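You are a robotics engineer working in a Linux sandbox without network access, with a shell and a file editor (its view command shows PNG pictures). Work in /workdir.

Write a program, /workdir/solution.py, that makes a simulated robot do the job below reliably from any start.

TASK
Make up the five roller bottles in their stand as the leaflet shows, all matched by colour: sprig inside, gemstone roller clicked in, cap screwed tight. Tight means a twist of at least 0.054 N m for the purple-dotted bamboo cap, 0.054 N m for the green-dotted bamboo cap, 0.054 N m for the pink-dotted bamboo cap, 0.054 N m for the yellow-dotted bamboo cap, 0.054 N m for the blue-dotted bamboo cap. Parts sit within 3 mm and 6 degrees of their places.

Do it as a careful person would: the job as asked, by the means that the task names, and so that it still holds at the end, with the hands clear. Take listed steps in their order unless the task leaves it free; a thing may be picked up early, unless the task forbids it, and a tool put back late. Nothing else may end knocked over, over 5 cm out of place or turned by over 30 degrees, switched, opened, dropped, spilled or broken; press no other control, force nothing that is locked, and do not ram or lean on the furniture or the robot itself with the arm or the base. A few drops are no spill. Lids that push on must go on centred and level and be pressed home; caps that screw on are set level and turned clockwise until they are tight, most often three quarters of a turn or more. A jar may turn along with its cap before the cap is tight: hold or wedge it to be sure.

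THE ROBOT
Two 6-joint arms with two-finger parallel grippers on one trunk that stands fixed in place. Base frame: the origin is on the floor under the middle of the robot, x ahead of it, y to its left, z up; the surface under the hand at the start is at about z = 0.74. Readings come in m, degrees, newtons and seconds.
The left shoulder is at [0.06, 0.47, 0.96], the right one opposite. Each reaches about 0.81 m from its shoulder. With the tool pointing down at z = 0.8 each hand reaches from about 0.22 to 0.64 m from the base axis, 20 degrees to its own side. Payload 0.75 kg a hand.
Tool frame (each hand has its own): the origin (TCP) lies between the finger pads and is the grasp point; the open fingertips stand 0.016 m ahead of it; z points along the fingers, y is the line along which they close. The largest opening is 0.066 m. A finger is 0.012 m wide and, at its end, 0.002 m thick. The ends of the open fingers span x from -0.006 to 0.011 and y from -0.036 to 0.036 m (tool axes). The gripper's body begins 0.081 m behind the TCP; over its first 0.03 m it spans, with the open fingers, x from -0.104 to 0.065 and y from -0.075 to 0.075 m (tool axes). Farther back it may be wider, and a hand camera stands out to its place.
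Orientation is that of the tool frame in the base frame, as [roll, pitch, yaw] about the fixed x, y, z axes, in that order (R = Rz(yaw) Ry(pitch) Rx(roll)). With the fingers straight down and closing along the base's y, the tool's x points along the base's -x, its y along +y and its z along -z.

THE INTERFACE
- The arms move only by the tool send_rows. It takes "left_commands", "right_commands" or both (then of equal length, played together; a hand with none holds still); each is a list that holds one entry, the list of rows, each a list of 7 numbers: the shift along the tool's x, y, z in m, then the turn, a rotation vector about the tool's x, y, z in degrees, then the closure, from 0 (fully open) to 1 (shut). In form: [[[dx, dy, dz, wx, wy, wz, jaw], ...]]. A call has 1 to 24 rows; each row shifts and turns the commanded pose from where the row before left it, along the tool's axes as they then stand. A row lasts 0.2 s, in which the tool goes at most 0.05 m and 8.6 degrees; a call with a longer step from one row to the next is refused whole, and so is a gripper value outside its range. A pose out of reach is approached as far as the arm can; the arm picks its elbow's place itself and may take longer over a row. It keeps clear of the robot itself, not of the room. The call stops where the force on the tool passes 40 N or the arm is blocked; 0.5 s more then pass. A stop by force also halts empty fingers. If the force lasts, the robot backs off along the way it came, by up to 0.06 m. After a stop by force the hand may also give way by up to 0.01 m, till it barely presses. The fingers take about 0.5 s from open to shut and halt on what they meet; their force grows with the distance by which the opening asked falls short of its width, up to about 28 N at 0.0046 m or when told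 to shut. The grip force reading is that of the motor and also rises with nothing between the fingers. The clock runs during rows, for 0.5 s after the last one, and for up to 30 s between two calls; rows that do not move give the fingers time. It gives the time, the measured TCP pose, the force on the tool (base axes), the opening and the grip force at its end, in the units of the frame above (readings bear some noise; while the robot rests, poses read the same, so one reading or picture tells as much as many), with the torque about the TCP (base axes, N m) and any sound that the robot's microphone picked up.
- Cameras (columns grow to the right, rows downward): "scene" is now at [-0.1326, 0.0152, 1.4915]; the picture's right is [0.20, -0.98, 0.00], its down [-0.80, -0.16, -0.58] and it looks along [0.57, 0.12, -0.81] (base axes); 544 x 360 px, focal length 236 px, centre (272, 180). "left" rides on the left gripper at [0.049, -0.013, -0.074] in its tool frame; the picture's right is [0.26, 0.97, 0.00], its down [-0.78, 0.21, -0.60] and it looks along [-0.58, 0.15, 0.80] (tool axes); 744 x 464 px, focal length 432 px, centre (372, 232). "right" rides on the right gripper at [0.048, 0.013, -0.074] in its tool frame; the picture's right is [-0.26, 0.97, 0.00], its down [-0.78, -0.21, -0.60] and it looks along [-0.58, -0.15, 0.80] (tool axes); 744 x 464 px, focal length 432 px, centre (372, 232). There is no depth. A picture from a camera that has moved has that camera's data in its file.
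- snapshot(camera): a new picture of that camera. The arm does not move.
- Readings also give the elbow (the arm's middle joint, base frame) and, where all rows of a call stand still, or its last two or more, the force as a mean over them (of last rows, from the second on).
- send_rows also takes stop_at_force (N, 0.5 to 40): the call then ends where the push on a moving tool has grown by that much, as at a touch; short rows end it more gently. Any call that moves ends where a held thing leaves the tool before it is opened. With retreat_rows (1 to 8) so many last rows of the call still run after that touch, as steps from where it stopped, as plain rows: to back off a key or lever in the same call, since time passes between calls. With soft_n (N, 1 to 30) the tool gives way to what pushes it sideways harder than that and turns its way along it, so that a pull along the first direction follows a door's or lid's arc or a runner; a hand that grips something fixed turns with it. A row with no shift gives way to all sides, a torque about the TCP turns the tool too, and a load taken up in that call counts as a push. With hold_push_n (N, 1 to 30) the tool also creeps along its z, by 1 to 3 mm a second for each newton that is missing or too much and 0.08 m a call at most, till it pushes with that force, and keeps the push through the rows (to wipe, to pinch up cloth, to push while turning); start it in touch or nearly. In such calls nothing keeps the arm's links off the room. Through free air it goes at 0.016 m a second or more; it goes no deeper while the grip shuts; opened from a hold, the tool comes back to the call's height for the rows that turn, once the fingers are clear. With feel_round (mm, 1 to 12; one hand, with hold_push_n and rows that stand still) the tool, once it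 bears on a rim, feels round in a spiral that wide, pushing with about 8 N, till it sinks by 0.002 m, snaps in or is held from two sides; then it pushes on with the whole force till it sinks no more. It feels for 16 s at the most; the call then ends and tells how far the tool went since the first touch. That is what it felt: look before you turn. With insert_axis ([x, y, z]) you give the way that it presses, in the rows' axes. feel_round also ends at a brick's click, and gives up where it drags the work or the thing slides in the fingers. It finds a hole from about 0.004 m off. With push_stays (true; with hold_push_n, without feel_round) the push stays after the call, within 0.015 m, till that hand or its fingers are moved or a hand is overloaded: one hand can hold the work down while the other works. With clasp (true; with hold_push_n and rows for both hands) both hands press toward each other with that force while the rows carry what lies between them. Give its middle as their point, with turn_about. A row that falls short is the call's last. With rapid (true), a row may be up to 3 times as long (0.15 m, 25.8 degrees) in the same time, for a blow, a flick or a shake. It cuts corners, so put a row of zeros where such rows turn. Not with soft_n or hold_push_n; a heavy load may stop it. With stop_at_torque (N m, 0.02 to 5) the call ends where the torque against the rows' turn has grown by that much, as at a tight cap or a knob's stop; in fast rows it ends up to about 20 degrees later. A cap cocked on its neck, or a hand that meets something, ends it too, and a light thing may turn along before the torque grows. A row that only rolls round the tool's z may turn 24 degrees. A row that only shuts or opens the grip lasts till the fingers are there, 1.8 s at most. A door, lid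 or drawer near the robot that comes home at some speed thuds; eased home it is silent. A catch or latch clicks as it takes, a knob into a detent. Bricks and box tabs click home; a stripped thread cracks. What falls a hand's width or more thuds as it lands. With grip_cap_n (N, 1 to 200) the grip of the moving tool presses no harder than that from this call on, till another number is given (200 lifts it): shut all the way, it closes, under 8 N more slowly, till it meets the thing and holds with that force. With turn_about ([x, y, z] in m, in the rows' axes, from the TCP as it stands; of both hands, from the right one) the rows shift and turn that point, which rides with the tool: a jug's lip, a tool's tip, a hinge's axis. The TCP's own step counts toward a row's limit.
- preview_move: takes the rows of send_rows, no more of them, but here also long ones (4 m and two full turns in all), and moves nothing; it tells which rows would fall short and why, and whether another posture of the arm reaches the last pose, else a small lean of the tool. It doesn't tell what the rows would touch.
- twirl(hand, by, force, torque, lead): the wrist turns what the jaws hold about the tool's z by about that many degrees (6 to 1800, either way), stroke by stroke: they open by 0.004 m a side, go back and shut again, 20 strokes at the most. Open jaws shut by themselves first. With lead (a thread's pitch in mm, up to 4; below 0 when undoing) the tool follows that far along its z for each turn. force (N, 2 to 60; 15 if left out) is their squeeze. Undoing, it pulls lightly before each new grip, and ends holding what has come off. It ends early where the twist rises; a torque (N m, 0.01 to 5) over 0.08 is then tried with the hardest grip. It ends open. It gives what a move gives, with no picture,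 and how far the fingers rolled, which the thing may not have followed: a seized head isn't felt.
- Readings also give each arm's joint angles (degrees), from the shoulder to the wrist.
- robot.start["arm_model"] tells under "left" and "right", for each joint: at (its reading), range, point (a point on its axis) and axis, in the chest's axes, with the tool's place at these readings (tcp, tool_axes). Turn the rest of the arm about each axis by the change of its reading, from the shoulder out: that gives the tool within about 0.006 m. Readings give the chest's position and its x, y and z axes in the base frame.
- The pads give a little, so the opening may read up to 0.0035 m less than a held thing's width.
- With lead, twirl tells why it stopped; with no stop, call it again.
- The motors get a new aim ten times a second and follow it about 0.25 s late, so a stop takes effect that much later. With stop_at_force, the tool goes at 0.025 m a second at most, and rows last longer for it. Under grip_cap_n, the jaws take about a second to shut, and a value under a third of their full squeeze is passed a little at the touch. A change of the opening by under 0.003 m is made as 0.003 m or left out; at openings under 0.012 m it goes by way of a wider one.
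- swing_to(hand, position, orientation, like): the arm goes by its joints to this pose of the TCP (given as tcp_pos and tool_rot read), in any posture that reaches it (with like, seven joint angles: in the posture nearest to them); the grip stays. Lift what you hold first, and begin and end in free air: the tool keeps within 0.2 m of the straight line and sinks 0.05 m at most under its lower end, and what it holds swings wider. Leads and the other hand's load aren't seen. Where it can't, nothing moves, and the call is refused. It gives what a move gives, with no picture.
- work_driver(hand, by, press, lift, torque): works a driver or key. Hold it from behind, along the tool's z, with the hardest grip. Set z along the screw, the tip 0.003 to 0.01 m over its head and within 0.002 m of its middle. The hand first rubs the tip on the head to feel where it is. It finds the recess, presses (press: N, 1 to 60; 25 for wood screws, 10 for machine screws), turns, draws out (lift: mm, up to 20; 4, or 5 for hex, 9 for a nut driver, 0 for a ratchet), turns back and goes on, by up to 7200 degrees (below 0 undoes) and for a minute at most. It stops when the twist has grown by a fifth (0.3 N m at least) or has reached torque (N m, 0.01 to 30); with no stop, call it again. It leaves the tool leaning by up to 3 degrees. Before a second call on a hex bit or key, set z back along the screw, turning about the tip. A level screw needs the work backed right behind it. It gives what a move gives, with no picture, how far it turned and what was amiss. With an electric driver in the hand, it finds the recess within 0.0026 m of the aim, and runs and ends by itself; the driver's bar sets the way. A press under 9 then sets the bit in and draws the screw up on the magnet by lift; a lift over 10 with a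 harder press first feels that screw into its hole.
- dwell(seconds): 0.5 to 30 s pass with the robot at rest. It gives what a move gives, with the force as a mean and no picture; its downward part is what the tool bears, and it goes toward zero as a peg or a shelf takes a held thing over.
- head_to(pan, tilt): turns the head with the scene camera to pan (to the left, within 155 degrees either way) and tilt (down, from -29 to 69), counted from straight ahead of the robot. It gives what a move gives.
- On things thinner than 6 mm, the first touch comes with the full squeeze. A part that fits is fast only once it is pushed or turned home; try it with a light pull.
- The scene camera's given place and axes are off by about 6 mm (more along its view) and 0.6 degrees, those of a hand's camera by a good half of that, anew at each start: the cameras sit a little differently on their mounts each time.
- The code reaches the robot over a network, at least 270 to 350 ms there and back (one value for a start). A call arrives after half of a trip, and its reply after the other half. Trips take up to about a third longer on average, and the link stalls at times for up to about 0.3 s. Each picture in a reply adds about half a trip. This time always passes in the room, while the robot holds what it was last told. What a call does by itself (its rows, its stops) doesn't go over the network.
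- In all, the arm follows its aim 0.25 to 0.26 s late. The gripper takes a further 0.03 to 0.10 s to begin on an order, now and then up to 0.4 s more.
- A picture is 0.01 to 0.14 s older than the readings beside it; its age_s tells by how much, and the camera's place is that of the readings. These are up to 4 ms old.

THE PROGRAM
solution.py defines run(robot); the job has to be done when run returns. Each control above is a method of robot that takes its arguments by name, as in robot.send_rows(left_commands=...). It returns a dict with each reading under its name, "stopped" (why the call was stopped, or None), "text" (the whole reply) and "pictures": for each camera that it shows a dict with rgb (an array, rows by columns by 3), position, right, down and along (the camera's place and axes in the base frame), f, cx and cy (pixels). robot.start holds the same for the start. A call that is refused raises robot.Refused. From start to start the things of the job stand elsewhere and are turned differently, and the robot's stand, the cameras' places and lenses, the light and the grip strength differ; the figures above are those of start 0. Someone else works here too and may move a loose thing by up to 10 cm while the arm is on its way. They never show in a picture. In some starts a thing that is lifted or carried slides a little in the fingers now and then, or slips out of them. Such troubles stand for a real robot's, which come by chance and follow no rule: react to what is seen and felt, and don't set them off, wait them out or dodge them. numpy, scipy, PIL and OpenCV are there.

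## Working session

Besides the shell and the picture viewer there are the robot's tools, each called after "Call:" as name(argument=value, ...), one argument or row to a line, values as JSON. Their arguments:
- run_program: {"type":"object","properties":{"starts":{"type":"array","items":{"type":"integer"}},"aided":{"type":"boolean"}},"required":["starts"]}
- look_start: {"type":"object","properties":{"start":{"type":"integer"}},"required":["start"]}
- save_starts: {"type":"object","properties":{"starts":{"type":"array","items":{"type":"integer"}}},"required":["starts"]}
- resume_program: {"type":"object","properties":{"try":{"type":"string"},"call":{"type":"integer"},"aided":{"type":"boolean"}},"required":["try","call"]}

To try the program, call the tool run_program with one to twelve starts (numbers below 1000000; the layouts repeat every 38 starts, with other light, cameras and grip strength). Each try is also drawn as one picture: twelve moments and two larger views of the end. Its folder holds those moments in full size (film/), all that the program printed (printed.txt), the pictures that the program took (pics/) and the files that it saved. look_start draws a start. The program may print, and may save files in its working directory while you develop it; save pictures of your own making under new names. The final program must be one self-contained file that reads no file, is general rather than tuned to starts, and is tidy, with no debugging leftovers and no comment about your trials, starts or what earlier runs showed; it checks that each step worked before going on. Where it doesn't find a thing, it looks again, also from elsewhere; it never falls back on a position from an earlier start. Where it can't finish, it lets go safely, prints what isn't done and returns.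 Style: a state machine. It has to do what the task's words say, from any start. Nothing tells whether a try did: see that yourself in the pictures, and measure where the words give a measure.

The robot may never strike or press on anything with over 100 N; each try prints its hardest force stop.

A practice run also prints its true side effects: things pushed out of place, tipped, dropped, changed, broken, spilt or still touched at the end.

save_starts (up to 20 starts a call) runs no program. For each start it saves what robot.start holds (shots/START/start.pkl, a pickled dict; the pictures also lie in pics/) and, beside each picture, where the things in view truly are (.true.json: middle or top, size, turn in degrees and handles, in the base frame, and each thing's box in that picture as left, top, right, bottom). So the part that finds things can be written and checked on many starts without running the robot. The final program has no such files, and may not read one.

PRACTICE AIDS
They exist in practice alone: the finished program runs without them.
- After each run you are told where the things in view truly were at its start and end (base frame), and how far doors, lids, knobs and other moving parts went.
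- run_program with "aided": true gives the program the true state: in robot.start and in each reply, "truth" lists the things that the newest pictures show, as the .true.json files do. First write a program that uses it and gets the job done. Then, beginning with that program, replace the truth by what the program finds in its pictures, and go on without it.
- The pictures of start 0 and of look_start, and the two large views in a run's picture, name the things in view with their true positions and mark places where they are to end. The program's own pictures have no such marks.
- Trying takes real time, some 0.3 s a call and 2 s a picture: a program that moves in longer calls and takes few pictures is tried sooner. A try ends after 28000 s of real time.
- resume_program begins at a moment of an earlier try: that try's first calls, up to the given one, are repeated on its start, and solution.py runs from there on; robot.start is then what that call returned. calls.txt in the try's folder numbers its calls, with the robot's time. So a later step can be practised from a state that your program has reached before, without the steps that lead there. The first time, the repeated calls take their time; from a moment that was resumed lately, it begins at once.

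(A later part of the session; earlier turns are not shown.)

```bash
cd /workdir && ls && wc -l src/*.py && cat b.sh && cat src/a_kin.py
```

```text
b.sh
cal.pkl
deck.pkl
dev.py
kin0.py
mock.py
mont.py
pics
runs
shots
solution.py
src
start0
stats_.py
t1.py
t10.py
t11.py
t12.py
t13.py
t14.py
t15.py
t16.py
t17.py
t2.py
t20.py
t21.py
t22.py
t23.py
t24.py
t25.py
t26.py
t3.py
t4.py
t5.py
t6.py
t7.py
t8.py
t9.py
two.sh
v
   93 src/a_kin.py
  234 src/b_board.py
  192 src/c_arm.py
   32 src/d_shape.py
  408 src/e_see.py
  311 src/f_plan.py
   48 src/x1.py
   24 src/x10.py
   11 src/x11.py
   28 src/x12.py
   18 src/x13.py
   26 src/x14.py
   67 src/x2.py
   46 src/x3.py
   36 src/x4.py
   20 src/x5.py
   24 src/x6.py
   21 src/x7.py
   16 src/x8.py
   23 src/x9.py
  110 src/x_rig.py
 1788 total
#!/bin/bash
cd /workdir; cat src/a_kin.py src/b_board.py src/c_arm.py src/x_rig.py src/$1.py > solution.py; python mock.py ${2:-1} 2>&1 | tail -8
import collections
import itertools

import numpy as np
import cv2
from scipy.optimize import minimize
from scipy.spatial.transform import Rotation

UP = np.array([0.0, 0.0, 1.0])
SHOULDER = {"left": np.array([0.06, 0.47, 0.96]), "right": np.array([0.06, -0.47, 0.96])}
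MIRROR = {"left": -1.0, "right": 1.0}
UPPER, FORE, HAND = np.hypot(0.0595, 0.3), 0.3, 0.1998
BEND = np.degrees(np.arctan2(0.0595, 0.3))
LOW = np.array([-175.0, -104.0, 2.0, -175.0, -105.0, -175.0])
HIGH = np.array([175.0, 70.0, 178.0, 175.0, 126.0, 175.0])


def unit(v):
    v = np.asarray(v, float)
    return v / (np.linalg.norm(v) + 1e-12)


def turn(axis, degrees):
    return Rotation.from_rotvec(unit(axis) * np.radians(degrees)).as_matrix()


def rot_y(degrees):
    c, s = np.cos(np.radians(degrees)), np.sin(np.radians(degrees))
    return np.array([[c, 0, s], [0, 1, 0], [-s, 0, c]])


def rot_z(degrees):
    c, s = np.cos(np.radians(degrees)), np.sin(np.radians(degrees))
    return np.array([[c, -s, 0], [s, c, 0], [0, 0, 1]])


def rotvec(R):
    return Rotation.from_matrix(R).as_rotvec(degrees=True)


def from_rotvec(w):
    return Rotation.from_rotvec(w, degrees=True).as_matrix()


def pose(R, p):
    T = np.eye(4)
    T[:3, :3], T[:3, 3] = R, p
    return T


def inverse(T):
    return pose(T[:3, :3].T, -T[:3, :3].T @ T[:3, 3])


def apply(T, p):
    return np.asarray(p) @ T[:3, :3].T + T[:3, 3]


def forward(side, q):
    s = MIRROR[side]
    R1 = rot_z(s * q[0])
    elbow = SHOULDER[side] + R1 @ rot_y(q[1]) @ [0.0595, 0, 0.3]
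    R3 = R1 @ rot_y(q[1] + q[2])
    wrist = elbow + R3[:, 2] * FORE
    R = R3 @ rot_z(s * q[3]) @ rot_y(q[4]) @ rot_z(s * q[5])
    return pose(R, wrist + R[:, 2] * HAND)


def joints_for(side, T):
    """Both wrist postures (elbow up) for a tool pose; empty if it is out of reach."""
    s = MIRROR[side]
    w = T[:3, 3] - T[:3, 2] * HAND - SHOULDER[side]
    d = np.linalg.norm(w)
    c = (d * d - UPPER ** 2 - FORE ** 2) / (2 * UPPER * FORE)
    if abs(c) > 1:
        return []
    knee = np.arccos(c)
    q1 = np.degrees(np.arctan2(w[1], w[0]))
    lean = np.arctan2(np.hypot(w[0], w[1]), w[2]) - np.arctan2(FORE * np.sin(knee), UPPER + FORE * c)
    q2, q3 = np.degrees(lean) - BEND, np.degrees(knee) + BEND
    M = (rot_z(q1) @ rot_y(q2 + q3)).T @ T[:3, :3]
    out = []
    for flip in (1, -1):
        q5 = flip * np.degrees(np.arccos(np.clip(M[2, 2], -1, 1)))
        q4 = np.degrees(np.arctan2(flip * M[1, 2], flip * M[0, 2]))
        q6 = np.degrees(np.arctan2(flip * M[2, 1], -flip * M[2, 0]))
        out.append(np.array([s * q1, q2, q3, s * q4, q5, s * q6]))
    return out


def tool_axes(heading, lean, roll=0.0):
    """Fingers leaning `lean` degrees from straight down toward `heading`; roll 0 has the camera underneath."""
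    return rot_z(heading) @ rot_y(180 - lean) @ rot_z(roll)
```

```bash
cd /workdir && cat src/b_board.py src/c_arm.py
```

```text
# ---------------------------------------------------------------- pictures and the work board
# Places are given in the board's frame: origin in the middle of its top, x away from the robot, y to the left.

BOARD_TOP, TABLE, CELL = 0.749, -0.009, 0.02
BOARD = (np.array([-0.14, -0.32, TABLE]), np.array([0.14, 0.32, 0.0]))
STAND = (np.array([0.008, -0.122, 0.0]), np.array([0.072, 0.122, 0.028]))
SPRIG_STRIP = (np.array([-0.09, 0.116, 0.0]), np.array([-0.06, 0.3, 0.018]))
ROLLER_STRIP = (np.array([-0.09, -0.3, 0.0]), np.array([-0.06, -0.116, 0.012]))


class Picture:
    """A picture with its camera's pose (columns: right, down, along)."""

    def __init__(self, data):
        self.rgb = np.ascontiguousarray(data["rgb"])
        self.f, self.centre = data["f"], np.array([data["cx"], data["cy"]]) - 0.5
        u, _, v = np.linalg.svd(np.array([data["right"], data["down"], data["along"]]).T)
        self.given = self.T = pose(u @ v, data["position"])

    def project(self, points):
        p = (np.asarray(points) - self.T[:3, 3]) @ self.T[:3, :3]
        return p[..., :2] / np.maximum(p[..., 2:], 1e-3) * self.f + self.centre

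    def lines(self, uv):
        d = (np.asarray(uv, float) - self.centre) / self.f
        return np.concatenate([d, np.ones_like(d[..., :1])], -1)

    def rays(self, uv):
        return self.lines(uv) @ self.T[:3, :3].T

    def on_level(self, uv, z):
        d = self.rays(uv)
        return self.T[:3, 3] + d * ((z - self.T[2, 3]) / np.minimum(d[..., 2:], -1e-3))

    def within(self, uv, margin=0):
        h, w = self.rgb.shape[:2]
        return (uv[..., 0] >= margin) & (uv[..., 0] <= w - 1 - margin) & (uv[..., 1] >= margin) & (uv[..., 1] <= h - 1 - margin)


def sample(image, uv):
    """Bilinear values of an image at any array of pixel places."""
    flat = np.asarray(uv, np.float32).reshape(-1, 2)
    n = len(flat)
    flat = np.concatenate([flat, np.zeros((-n % 1024, 2), np.float32)]).reshape(-1, 1024, 2)
    out = cv2.remap(image, flat, None, cv2.INTER_LINEAR, borderMode=cv2.BORDER_REPLICATE)
    return out.reshape((-1,) + image.shape[2:])[:n].reshape(np.shape(uv)[:-1] + image.shape[2:])


def box_hit(origin, rays, box):
    """How far along each ray the box is met (inf where it is missed)."""
    with np.errstate(divide="ignore", invalid="ignore"):
        a, b = (box[0] - origin) / rays, (box[1] - origin) / rays
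    near, far = np.minimum(a, b).max(-1), np.maximum(a, b).min(-1)
    return np.where((near <= far) & (near > 0), near, np.inf)


def blue_mask(rgb):
    s = cv2.GaussianBlur(rgb.astype(np.float32), (0, 0), 1.2) + 3
    return (s[..., 2] > 1.12 * s[..., 0]) & (s[..., 2] > 60) & (s[..., 1] > 1.04 * s[..., 0])


def shows_board(origin, rays):
    """Which rays end on the board's bare top."""
    seen = np.isfinite(box_hit(origin, rays, BOARD))
    for box in (STAND, SPRIG_STRIP, ROLLER_STRIP):
        seen &= ~np.isfinite(box_hit(origin, rays, box))
    return seen


def find_board(picture):
    """The board's pose in the base frame from a head picture, and how well it matched (0 to 1)."""
    step = 0.004
    x, y = np.meshgrid(np.arange(0.05, 0.9, step), np.arange(-0.85, 0.85, step), indexing="ij")
    uv = picture.project(np.stack([x, y, np.full_like(x, BOARD_TOP)], -1))
    s = picture.rgb.astype(np.float32) + 8
    blueness = np.clip(np.log(s[..., 2] / s[..., 0]) / 0.2, -1, 1) * np.clip((s[..., 2] - 50) / 50, 0, 1)
    seen = sample(blueness, uv) * picture.within(uv).astype(np.float32)
    u, v = np.meshgrid(np.arange(-58, 59) * step, np.arange(-98, 99) * step, indexing="ij")
    best = (-1.0, None)
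    for yaw in range(-16, 17, 2):
        p = np.stack([u, v, 0 * u], -1) @ rot_z(yaw)
        eye = np.array([-0.5, 0.0, 0.7])
        model = np.where(shows_board(eye, p - eye), 1.0, -1.0) * ((abs(p[..., 0]) < 0.165) & (abs(p[..., 1]) < 0.345))
        score = cv2.matchTemplate(seen, model.astype(np.float32), cv2.TM_CCORR) / np.abs(model).sum()
        i, j = np.unravel_index(score.argmax(), score.shape)
        if score[i, j] > best[0]:
            best = (float(score[i, j]), pose(rot_z(yaw), [x[i + 58, 0], y[0, j + 98], BOARD_TOP]))
    return best[1], best[0]


def grid_points(picture, blue):
    """Points on the board's pale grid lines, with the lines' normals in the picture."""
    area = cv2.erode(blue.astype(np.uint8), np.ones((9, 9), np.uint8)) > 0
    if area.sum() < 3000:
        return np.zeros((0, 2)), np.zeros((0, 2))
    g = cv2.GaussianBlur(np.log(picture.rgb.astype(np.float32) @ np.float32([0.5, 0.4, 0.1]) + 5), (0, 0), 1.5)
    gx, gy = cv2.Sobel(g, -1, 1, 0, scale=1 / 8), cv2.Sobel(g, -1, 0, 1, scale=1 / 8)
    xx, yy, xy = (cv2.Sobel(g, -1, a, b, scale=1 / 4) for a, b in ((2, 0), (0, 2), (1, 1)))
    spread = np.hypot((xx - yy) / 2, xy)
    weight = np.clip(spread - (xx + yy) / 2, 0, 0.02) * area
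    c, s, total = (cv2.GaussianBlur(a * weight, (0, 0), 2.5) for a in ((yy - xx) / 2, -xy, spread))
    angle = 0.5 * np.arctan2(s, c)
    nx, ny = np.cos(angle), np.sin(angle)
    curve = xx * nx * nx + 2 * xy * nx * ny + yy * ny * ny
    shift = -(gx * nx + gy * ny) / np.minimum(curve, -1e-6)
    ok = area & (curve < -4 * np.median(abs(xy[area]))) & (abs(shift) < 0.55) & (np.hypot(c, s) > 0.75 * total)
    v, u = np.nonzero(ok)
    normals = np.c_[nx[ok], ny[ok]]
    return np.c_[u, v] + normals * shift[ok][:, None], normals


def fit_grid(picture, blue, rough):
    """The camera's pose from the grid, up to whole cells, with its information matrix; None if it isn't clear."""
    uv, normals = grid_points(picture, blue)
    if len(uv) < 300:
        return None
    R, c = picture.T[:3, :3], picture.T[:3, 3].copy()
    d = picture.lines(uv)
    planes = np.cross(d, np.c_[-normals[:, 1], normals[:, 0], 0 * uv[:, 0]])
    planes /= np.linalg.norm(planes, axis=1)[:, None]
    for scale in (0.12, 0.08, 0.05, 0.03, 0.03, 0.02, 0.02) if rough else (None,):
        W = planes @ R.T
        along = (abs(W[:, 1]) < abs(W[:, 0])).astype(int)
        r = W[np.arange(len(W)), along]
        if scale:
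            J, w = np.cross(W, np.eye(3)[along]), 1 / (1 + (r / scale) ** 2) ** 2
            R = from_rotvec(np.degrees(np.linalg.solve(J.T @ (J * w[:, None]) + 1e-3 * np.eye(3), -J.T @ (w * r)))) @ R
    keep = (abs(r) < 0.07) & ((d @ R.T)[:, 2] < -0.25)
    d, k = d[keep], 1 - along[keep]
    i = np.arange(len(d))
    if min((k == 0).sum(), (k == 1).sum()) < 100:
        return None
    if rough:
        D = d @ R.T
        heights = c[2] + np.arange(-0.03, 0.03, 0.0005)
        waves = np.exp(2j * np.pi * heights[:, None] * (D[i, k] / -D[:, 2]) / CELL)
        phases = np.stack([waves[:, k == 0].sum(1), waves[:, k == 1].sum(1)], 1)
        best = abs(phases).sum(1).argmax()
        found = -np.angle(phases[best]) * CELL / 2 / np.pi
        c = np.r_[found + np.round((c[:2] - found) / CELL) * CELL, heights[best]]
    for scale in (5, 4, 3, 3, 2, 2, 1.5, 1, 0.7, 0.5, 0.5):
        D = d @ R.T
        N = np.zeros((len(D), 3))
        N[i, k], N[:, 2] = c[2], np.round((c[k] - c[2] * D[i, k] / D[:, 2]) / CELL) * CELL - c[k]
        pixels = picture.f / np.linalg.norm((N @ R)[:, :2], axis=1)
        J = np.zeros((len(D), 6))
        J[:, :3], J[i, 3 + k], J[:, 5] = np.cross(D, N), -D[:, 2], D[i, k]
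        J *= pixels[:, None]
        r = (N * D).sum(1) * pixels
        w = 1 / (1 + (r / scale) ** 2) ** 2
        H = J.T @ (J * w[:, None])
        step = np.linalg.solve(H + 1e-3 * np.eye(6), -J.T @ (w * r))
        R, c = from_rotvec(np.degrees(step[:3])) @ R, c + step[3:]
    if min((abs(r[k == 0]) < 1).mean(), (abs(r[k == 1]) < 1).mean()) < 0.75:
        return None
    return pose(R, c), H


def whole_cells(picture, blue, T):
    """The shift by whole cells at which the board's outline fits the picture; None if no shift stands out."""
    v, u = np.mgrid[2:picture.rgb.shape[0]:4, 2:picture.rgb.shape[1]:4]
    free = v < 90 + 0.9 * np.maximum(0, 240 - abs(u - 372) * 1.2) + 260 * (abs(u - 372) < 120)
    u, v = u[free], v[free]
    rays = picture.lines(np.c_[u, v]) @ T[:3, :3].T
    shifts = [np.array([i, j, 0]) * CELL for i in range(-2, 3) for j in range(-2, 3)]
    wrong = np.array([(shows_board(T[:3, 3] + s, rays) != blue[v, u]).sum() for s in shifts])
    first, second = np.argsort(wrong)[:2]
    return shifts[first] if wrong[second] - wrong[first] > 60 else None


class Calibration:
    """Where a hand and its camera truly are for given readings: joint offsets, camera mount and arm base."""

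    SPREAD = np.array([2.0] * 6 + [0.4] * 3 + [3.5] * 3 + [0.5, 0.5, 1.0] + [15.0, 15.0, 2.0])
    FLOOR = np.diag(np.r_[np.full(3, np.radians(0.03)), np.full(3, 0.00015)] ** 2)

    def __init__(self, side, board, mount):
        self.side, self.board, self.given_mount = side, board, mount
        self.views, self.errors, self.doubt = [], np.zeros(0), self.SPREAD
        self.use(np.zeros(18))

    def use(self, x):
        self.x, self.offsets = x, x[:6]
        self.mount = pose(np.eye(3), x[9:12] / 1000) @ self.given_mount @ pose(from_rotvec(x[6:9]), np.zeros(3))
        about = SHOULDER[self.side]
        R = from_rotvec(x[12:15])
        self.from_base = inverse(self.board) @ pose(R, about - R @ about + x[15:18] / 1000)
        self.to_base = inverse(self.from_base)
        self.shoulder = apply(self.from_base, about)

    def tool(self, q):
        return self.from_base @ forward(self.side, q + self.offsets)

    def joints(self, T):
        return [q - self.offsets for q in joints_for(self.side, self.to_base @ T)]

    def learn(self, picture, q):
        """Adds what the grid in a picture tells; True if it was of use."""
        blue = blue_mask(picture.rgb)
        rough = len(self.views) < 5
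        picture.T = self.tool(q) @ self.mount
        fit = fit_grid(picture, blue, rough)
        if fit is None:
            return False
        T, H = fit
        if rough:
            shift = whole_cells(picture, blue, T)
            if shift is None:
                return False
            T[:3, 3] += shift
        self.views.append((q, T, np.linalg.cholesky(np.linalg.inv(np.linalg.inv(H) * 2.0 + self.FLOOR)).T))
        self.refit()
        return True

    def misfit(self, x):
        self.use(x)
        seen = np.array([view[1] for view in self.views])
        model = np.array([self.tool(view[0]) for view in self.views]) @ self.mount
        turns = Rotation.from_matrix(model[:, :3, :3] @ seen[:, :3, :3].transpose(0, 2, 1)).as_rotvec()
        return np.einsum("nij,nj->ni", np.array([view[2] for view in self.views]), np.c_[turns, model[:, :3, 3] - seen[:, :3, 3]])

    def refit(self):
        x = self.x.copy()
        for scale in (100.0, 20.0, 6.0, 4.0) if len(self.views) < 8 else (6.0, 4.0):
            r = self.misfit(x)
            J = np.stack([(self.misfit(x + step * 1e-3) - r).ravel() / 1e-3 for step in np.eye(18)], 1)
            w = np.repeat(1 / (1 + (r * r).sum(1) / scale ** 2), 6)
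            prior = 1 / self.SPREAD ** 2
            H = J.T @ (J * w[:, None]) + np.diag(prior)
            x = x - np.linalg.solve(H, J.T @ (w * r.ravel()) + prior * x)
        self.errors = np.linalg.norm(self.misfit(x), axis=1)
        self.doubt = np.sqrt(np.diag(np.linalg.inv(H)))


# ---------------------------------------------------------------- one arm: readings, friction, moves

def jacobian(side, q):
    """Shift (m) and turn (rad) of the tool for a radian of each joint."""
    s = MIRROR[side]
    R1 = rot_z(s * q[0])
    R3 = R1 @ rot_y(q[1] + q[2])
    R4 = R3 @ rot_z(s * q[3])
    tool_z = (R4 @ rot_y(q[4]))[:, 2]
    elbow = R1 @ rot_y(q[1]) @ [0.0595, 0, 0.3]
    wrist = elbow + R3[:, 2] * FORE
    axes = np.array([s * UP, R1[:, 1], R1[:, 1], s * R3[:, 2], R4[:, 1], s * tool_z])
    levers = wrist + tool_z * HAND - np.array([0 * UP, 0 * UP, elbow, wrist, wrist, wrist])
    return np.vstack([np.cross(axes, levers).T, axes.T])


def gravity_load(q):
    """The arm's weight on each joint, in the direction of its reading (N m, roughly)."""
    upper, fore = np.sin(np.radians(q[1] + BEND)) * UPPER, np.sin(np.radians(q[1] + q[2])) * FORE
    hand = (rot_y(q[1] + q[2]) @ rot_z(q[3]) @ rot_y(q[4]))[0, 2] * 0.1
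    return 9.81 * np.array([0, 2.0 * upper + 1.15 * fore + 0.6 * hand, 1.15 * fore + 0.6 * hand, 0, 0, 0])


def rows_between(a, b, jaw, step=0.045, angle=8.0):
    w, shift = rotvec(a[:3, :3].T @ b[:3, :3]), b[:3, 3] - a[:3, 3]
    n = int(max(1, np.ceil(np.linalg.norm(shift) / step), np.ceil(np.linalg.norm(w) / angle)))
    return [[float(v) for v in (*(shift / n) @ (a[:3, :3] @ from_rotvec(w * i / n)), *(w / n), jaw)] for i in range(n)]


def blend(a, b, t):
    return pose(a[:3, :3] @ from_rotvec(rotvec(a[:3, :3].T @ b[:3, :3]) * t), a[:3, 3] + (b[:3, 3] - a[:3, 3]) * t)


def moved(T, shift):
    return pose(T[:3, :3], T[:3, 3] + shift)


class Trouble(Exception):
    """A step went otherwise than it should."""


class Arm:
    """Soft joints stick until their aim leads them by a dead band; `aim` is the running estimate of that aim."""

    DROOP_PER_LOAD = np.array([0, 0.16, 0.13, 0, 0, 0])
    PLAY, PLAY_PER_LOAD = np.array([0.18, 0.22, 0.2, 0.28, 0.28, 0.22]), np.array([0, 0.085, 0.07, 0, 0, 0])

    def __init__(self, rig, side):
        self.rig, self.side = rig, side
        self.read(rig.robot.start)
        self.mount = inverse(forward(side, self.q)) @ Picture(rig.robot.start["pictures"][side]).given
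        self.aim, self.jaw, self.cal = self.q.copy(), 0.0, None

    def settle_on(self, q, T, weight):
        """Joint angles near q that give the pose T."""
        now = forward(self.side, q)
        scale = np.r_[np.full(3, 1 / 5e-5), np.full(3, weight)]
        J = np.radians(jacobian(self.side, q)) * scale[:, None]
        r = np.r_[T[:3, 3] - now[:3, 3], np.radians(rotvec(T[:3, :3] @ now[:3, :3].T))] * scale
        return q + np.linalg.solve(J.T @ J + np.eye(6) / 0.04 ** 2, J.T @ r)

    def read(self, reply):
        s = self.side
        T = pose(Rotation.from_euler("xyz", reply[s + "_tool_rot"], degrees=True).as_matrix(), reply[s + "_tcp_pos"])
        self.q = self.settle_on(np.delete(reply[s + "_joint angles"], 2), T, 1500.0)
        self.width, self.squeeze = reply[s + "_width"], reply[s + "_gripper_force"]
        self.force = np.array(reply.get(s + "_mean force", reply[s + "_ft_force"]), float)
        self.torque = np.array(reply[s + "_ft_torque"], float)

    @property
    def T(self):
        return self.cal.tool(self.q)

    def joints(self, T, near=None):
        near = self.q if near is None else near
        options = [q for q in self.cal.joints(T) if (q > LOW).all() and (q < HIGH).all()]
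        if not options:
            raise Trouble("out of reach")
        return min(options, key=lambda q: abs(q - near).max())

    def lead(self, q, way):
        """How far the aim lies from joints that slide in these directions (0: the middle of the dead band)."""
        load = gravity_load(q)
        return way * (self.PLAY + self.PLAY_PER_LOAD * abs(load)) - self.DROOP_PER_LOAD * load

    def reckon(self, before, lead):
        """After a free move: joints that slid far have the planned lead, the others lie within their band."""
        gap = np.where(abs(self.q - before) > 0.4, lead, self.aim - self.q)
        self.aim = self.q + np.clip(gap, self.lead(self.q, -1), self.lead(self.q, 1))

    def play(self, rows, rest=0, **options):
        rows = rows + [[0.0] * 6 + [self.jaw]] * rest
        for i in range(0, len(rows), 24):
            reply = self.rig.call("send_rows", **{self.side + "_commands": [rows[i:i + 24]]}, **options)
            if reply["stopped"]:
                self.aim = self.q + self.lead(self.q, 0)
                break
        return reply

    def send(self, aims, step=0.045, **options):
        rows = []
        for aim in aims:
            aim = np.clip(aim, LOW + 0.5, HIGH - 0.5)
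            aim[2] = max(aim[2], BEND + 4)
            rows += rows_between(forward(self.side, self.aim), forward(self.side, aim), self.jaw, step)
            self.aim = aim
        return self.play(rows, **options)

    def shift(self, shifts, **options):
        """Shifts the aim by these steps (base axes) without turning it; turning rows are played less exactly."""
        T, rows = forward(self.side, self.aim), []
        for shift in shifts:
            rows += rows_between(T, moved(T, shift), self.jaw)
            T = moved(T, shift)
        self.aim = min(joints_for(self.side, T) or [self.aim], key=lambda q: abs(q - self.aim).max())
        return self.play(rows, **options)

    def grip(self, jaw, rest=1, **options):
        self.jaw = float(jaw)
        return self.play([], rest=rest, **options)

    def swing(self, q):
        aim = np.clip(q + self.lead(q, np.sign(q - self.q)), LOW + 0.5, HIGH - 0.5)
        T = forward(self.side, aim)
        reply = self.rig.call("swing_to", hand=self.side, position=[float(v) for v in T[:3, 3]], like=[float(v) for v in np.insert(aim, 2, 0)],
                              orientation=[float(v) for v in Rotation.from_matrix(T[:3, :3]).as_euler("xyz", degrees=True)])
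        self.aim = aim
        if reply["stopped"]:
            self.aim = self.q + self.lead(self.q, 0)
            raise Trouble("a swing was stopped: " + reply["stopped"])

    def follow(self, poses, **options):
        """Leads the joints through these poses, friction allowed for."""
        path, aims, lead = [self.q], [], self.aim - self.q
        for T in poses:
            path.append(self.joints(T, path[-1]))
        for a, b in zip(path, path[1:]):
            lead = np.where(abs(b - a) > 0.02, self.lead(b, np.sign(b - a)), lead)
            aims.append(b + lead)
        reply = self.send(aims, **options)
        if not reply["stopped"]:
            self.reckon(path[0], lead)
        return reply

    def line(self, T, step=0.02, **options):
        start = self.T
        n = int(max(1, np.ceil(np.linalg.norm(T[:3, 3] - start[:3, 3]) / step), np.ceil(np.linalg.norm(rotvec(start[:3, :3].T @ T[:3, :3])) / 6)))
        return self.follow([blend(start, T, (i + 1) / n) for i in range(n)], **options)

    def glide(self, by, step=0.004, slack=0.0, free=True, **options):
        """Moves the tool straight by that much without turning its aim; the height may miss by `slack`."""
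        before, q, aim = self.q, self.q, self.aim
        by = self.cal.to_base[:3, :3] @ by
        start, shifts, n = forward(self.side, q)[:3, 3], [], int(np.ceil(np.linalg.norm(by) / step + 1e-6))
        for i in range(n):
            J = np.radians(jacobian(self.side, q))
            per_shift = np.linalg.solve(J.T @ J + 1e-9 * np.eye(6), J.T)[:, :3]
            low, high = np.minimum(self.lead(q, -0.9), aim - q), np.maximum(self.lead(q, 0.9), aim - q)
            want, shift = start + by * (i + 1) / n - forward(self.side, q)[:3, 3], np.zeros(3)
            for _ in range(80):
                gap = aim + per_shift @ shift - q
                slide = gap - np.clip(gap, low, high)
                miss = want - J[:3] @ slide
                miss[2] -= np.clip(miss[2], -slack, slack)
                shift += 0.5 * miss
            q, aim = q + slide, aim + per_shift @ shift
            shifts.append(shift)
        reply = self.shift(shifts, **options)
        if free and not reply["stopped"]:
            self.reckon(before, aim - q)
        return reply

    def place(self, point, goal, across=0.0004, height=0.001, tries=8):
        """Nudges the tool in free air until a point of it (tool axes) is that near the goal."""
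        for _ in range(tries):
            miss = goal - apply(self.T, point)
            if np.hypot(*miss[:2]) < across and abs(miss[2]) < height:
                return True
            self.glide(miss, slack=0.6 * height)
        return False

    def look(self, learn=True):
        picture = Picture(self.rig.call("snapshot", camera=self.side)["pictures"][self.side])
        picture.side, picture.width = self.side, self.width
        picture.q = self.settle_on(self.q, picture.given @ inverse(self.mount), 8000.0)
        if learn:
            self.cal.learn(picture, picture.q)
        picture.tool = self.cal.tool(picture.q)
        picture.T = picture.tool @ self.cal.mount
        return picture
```

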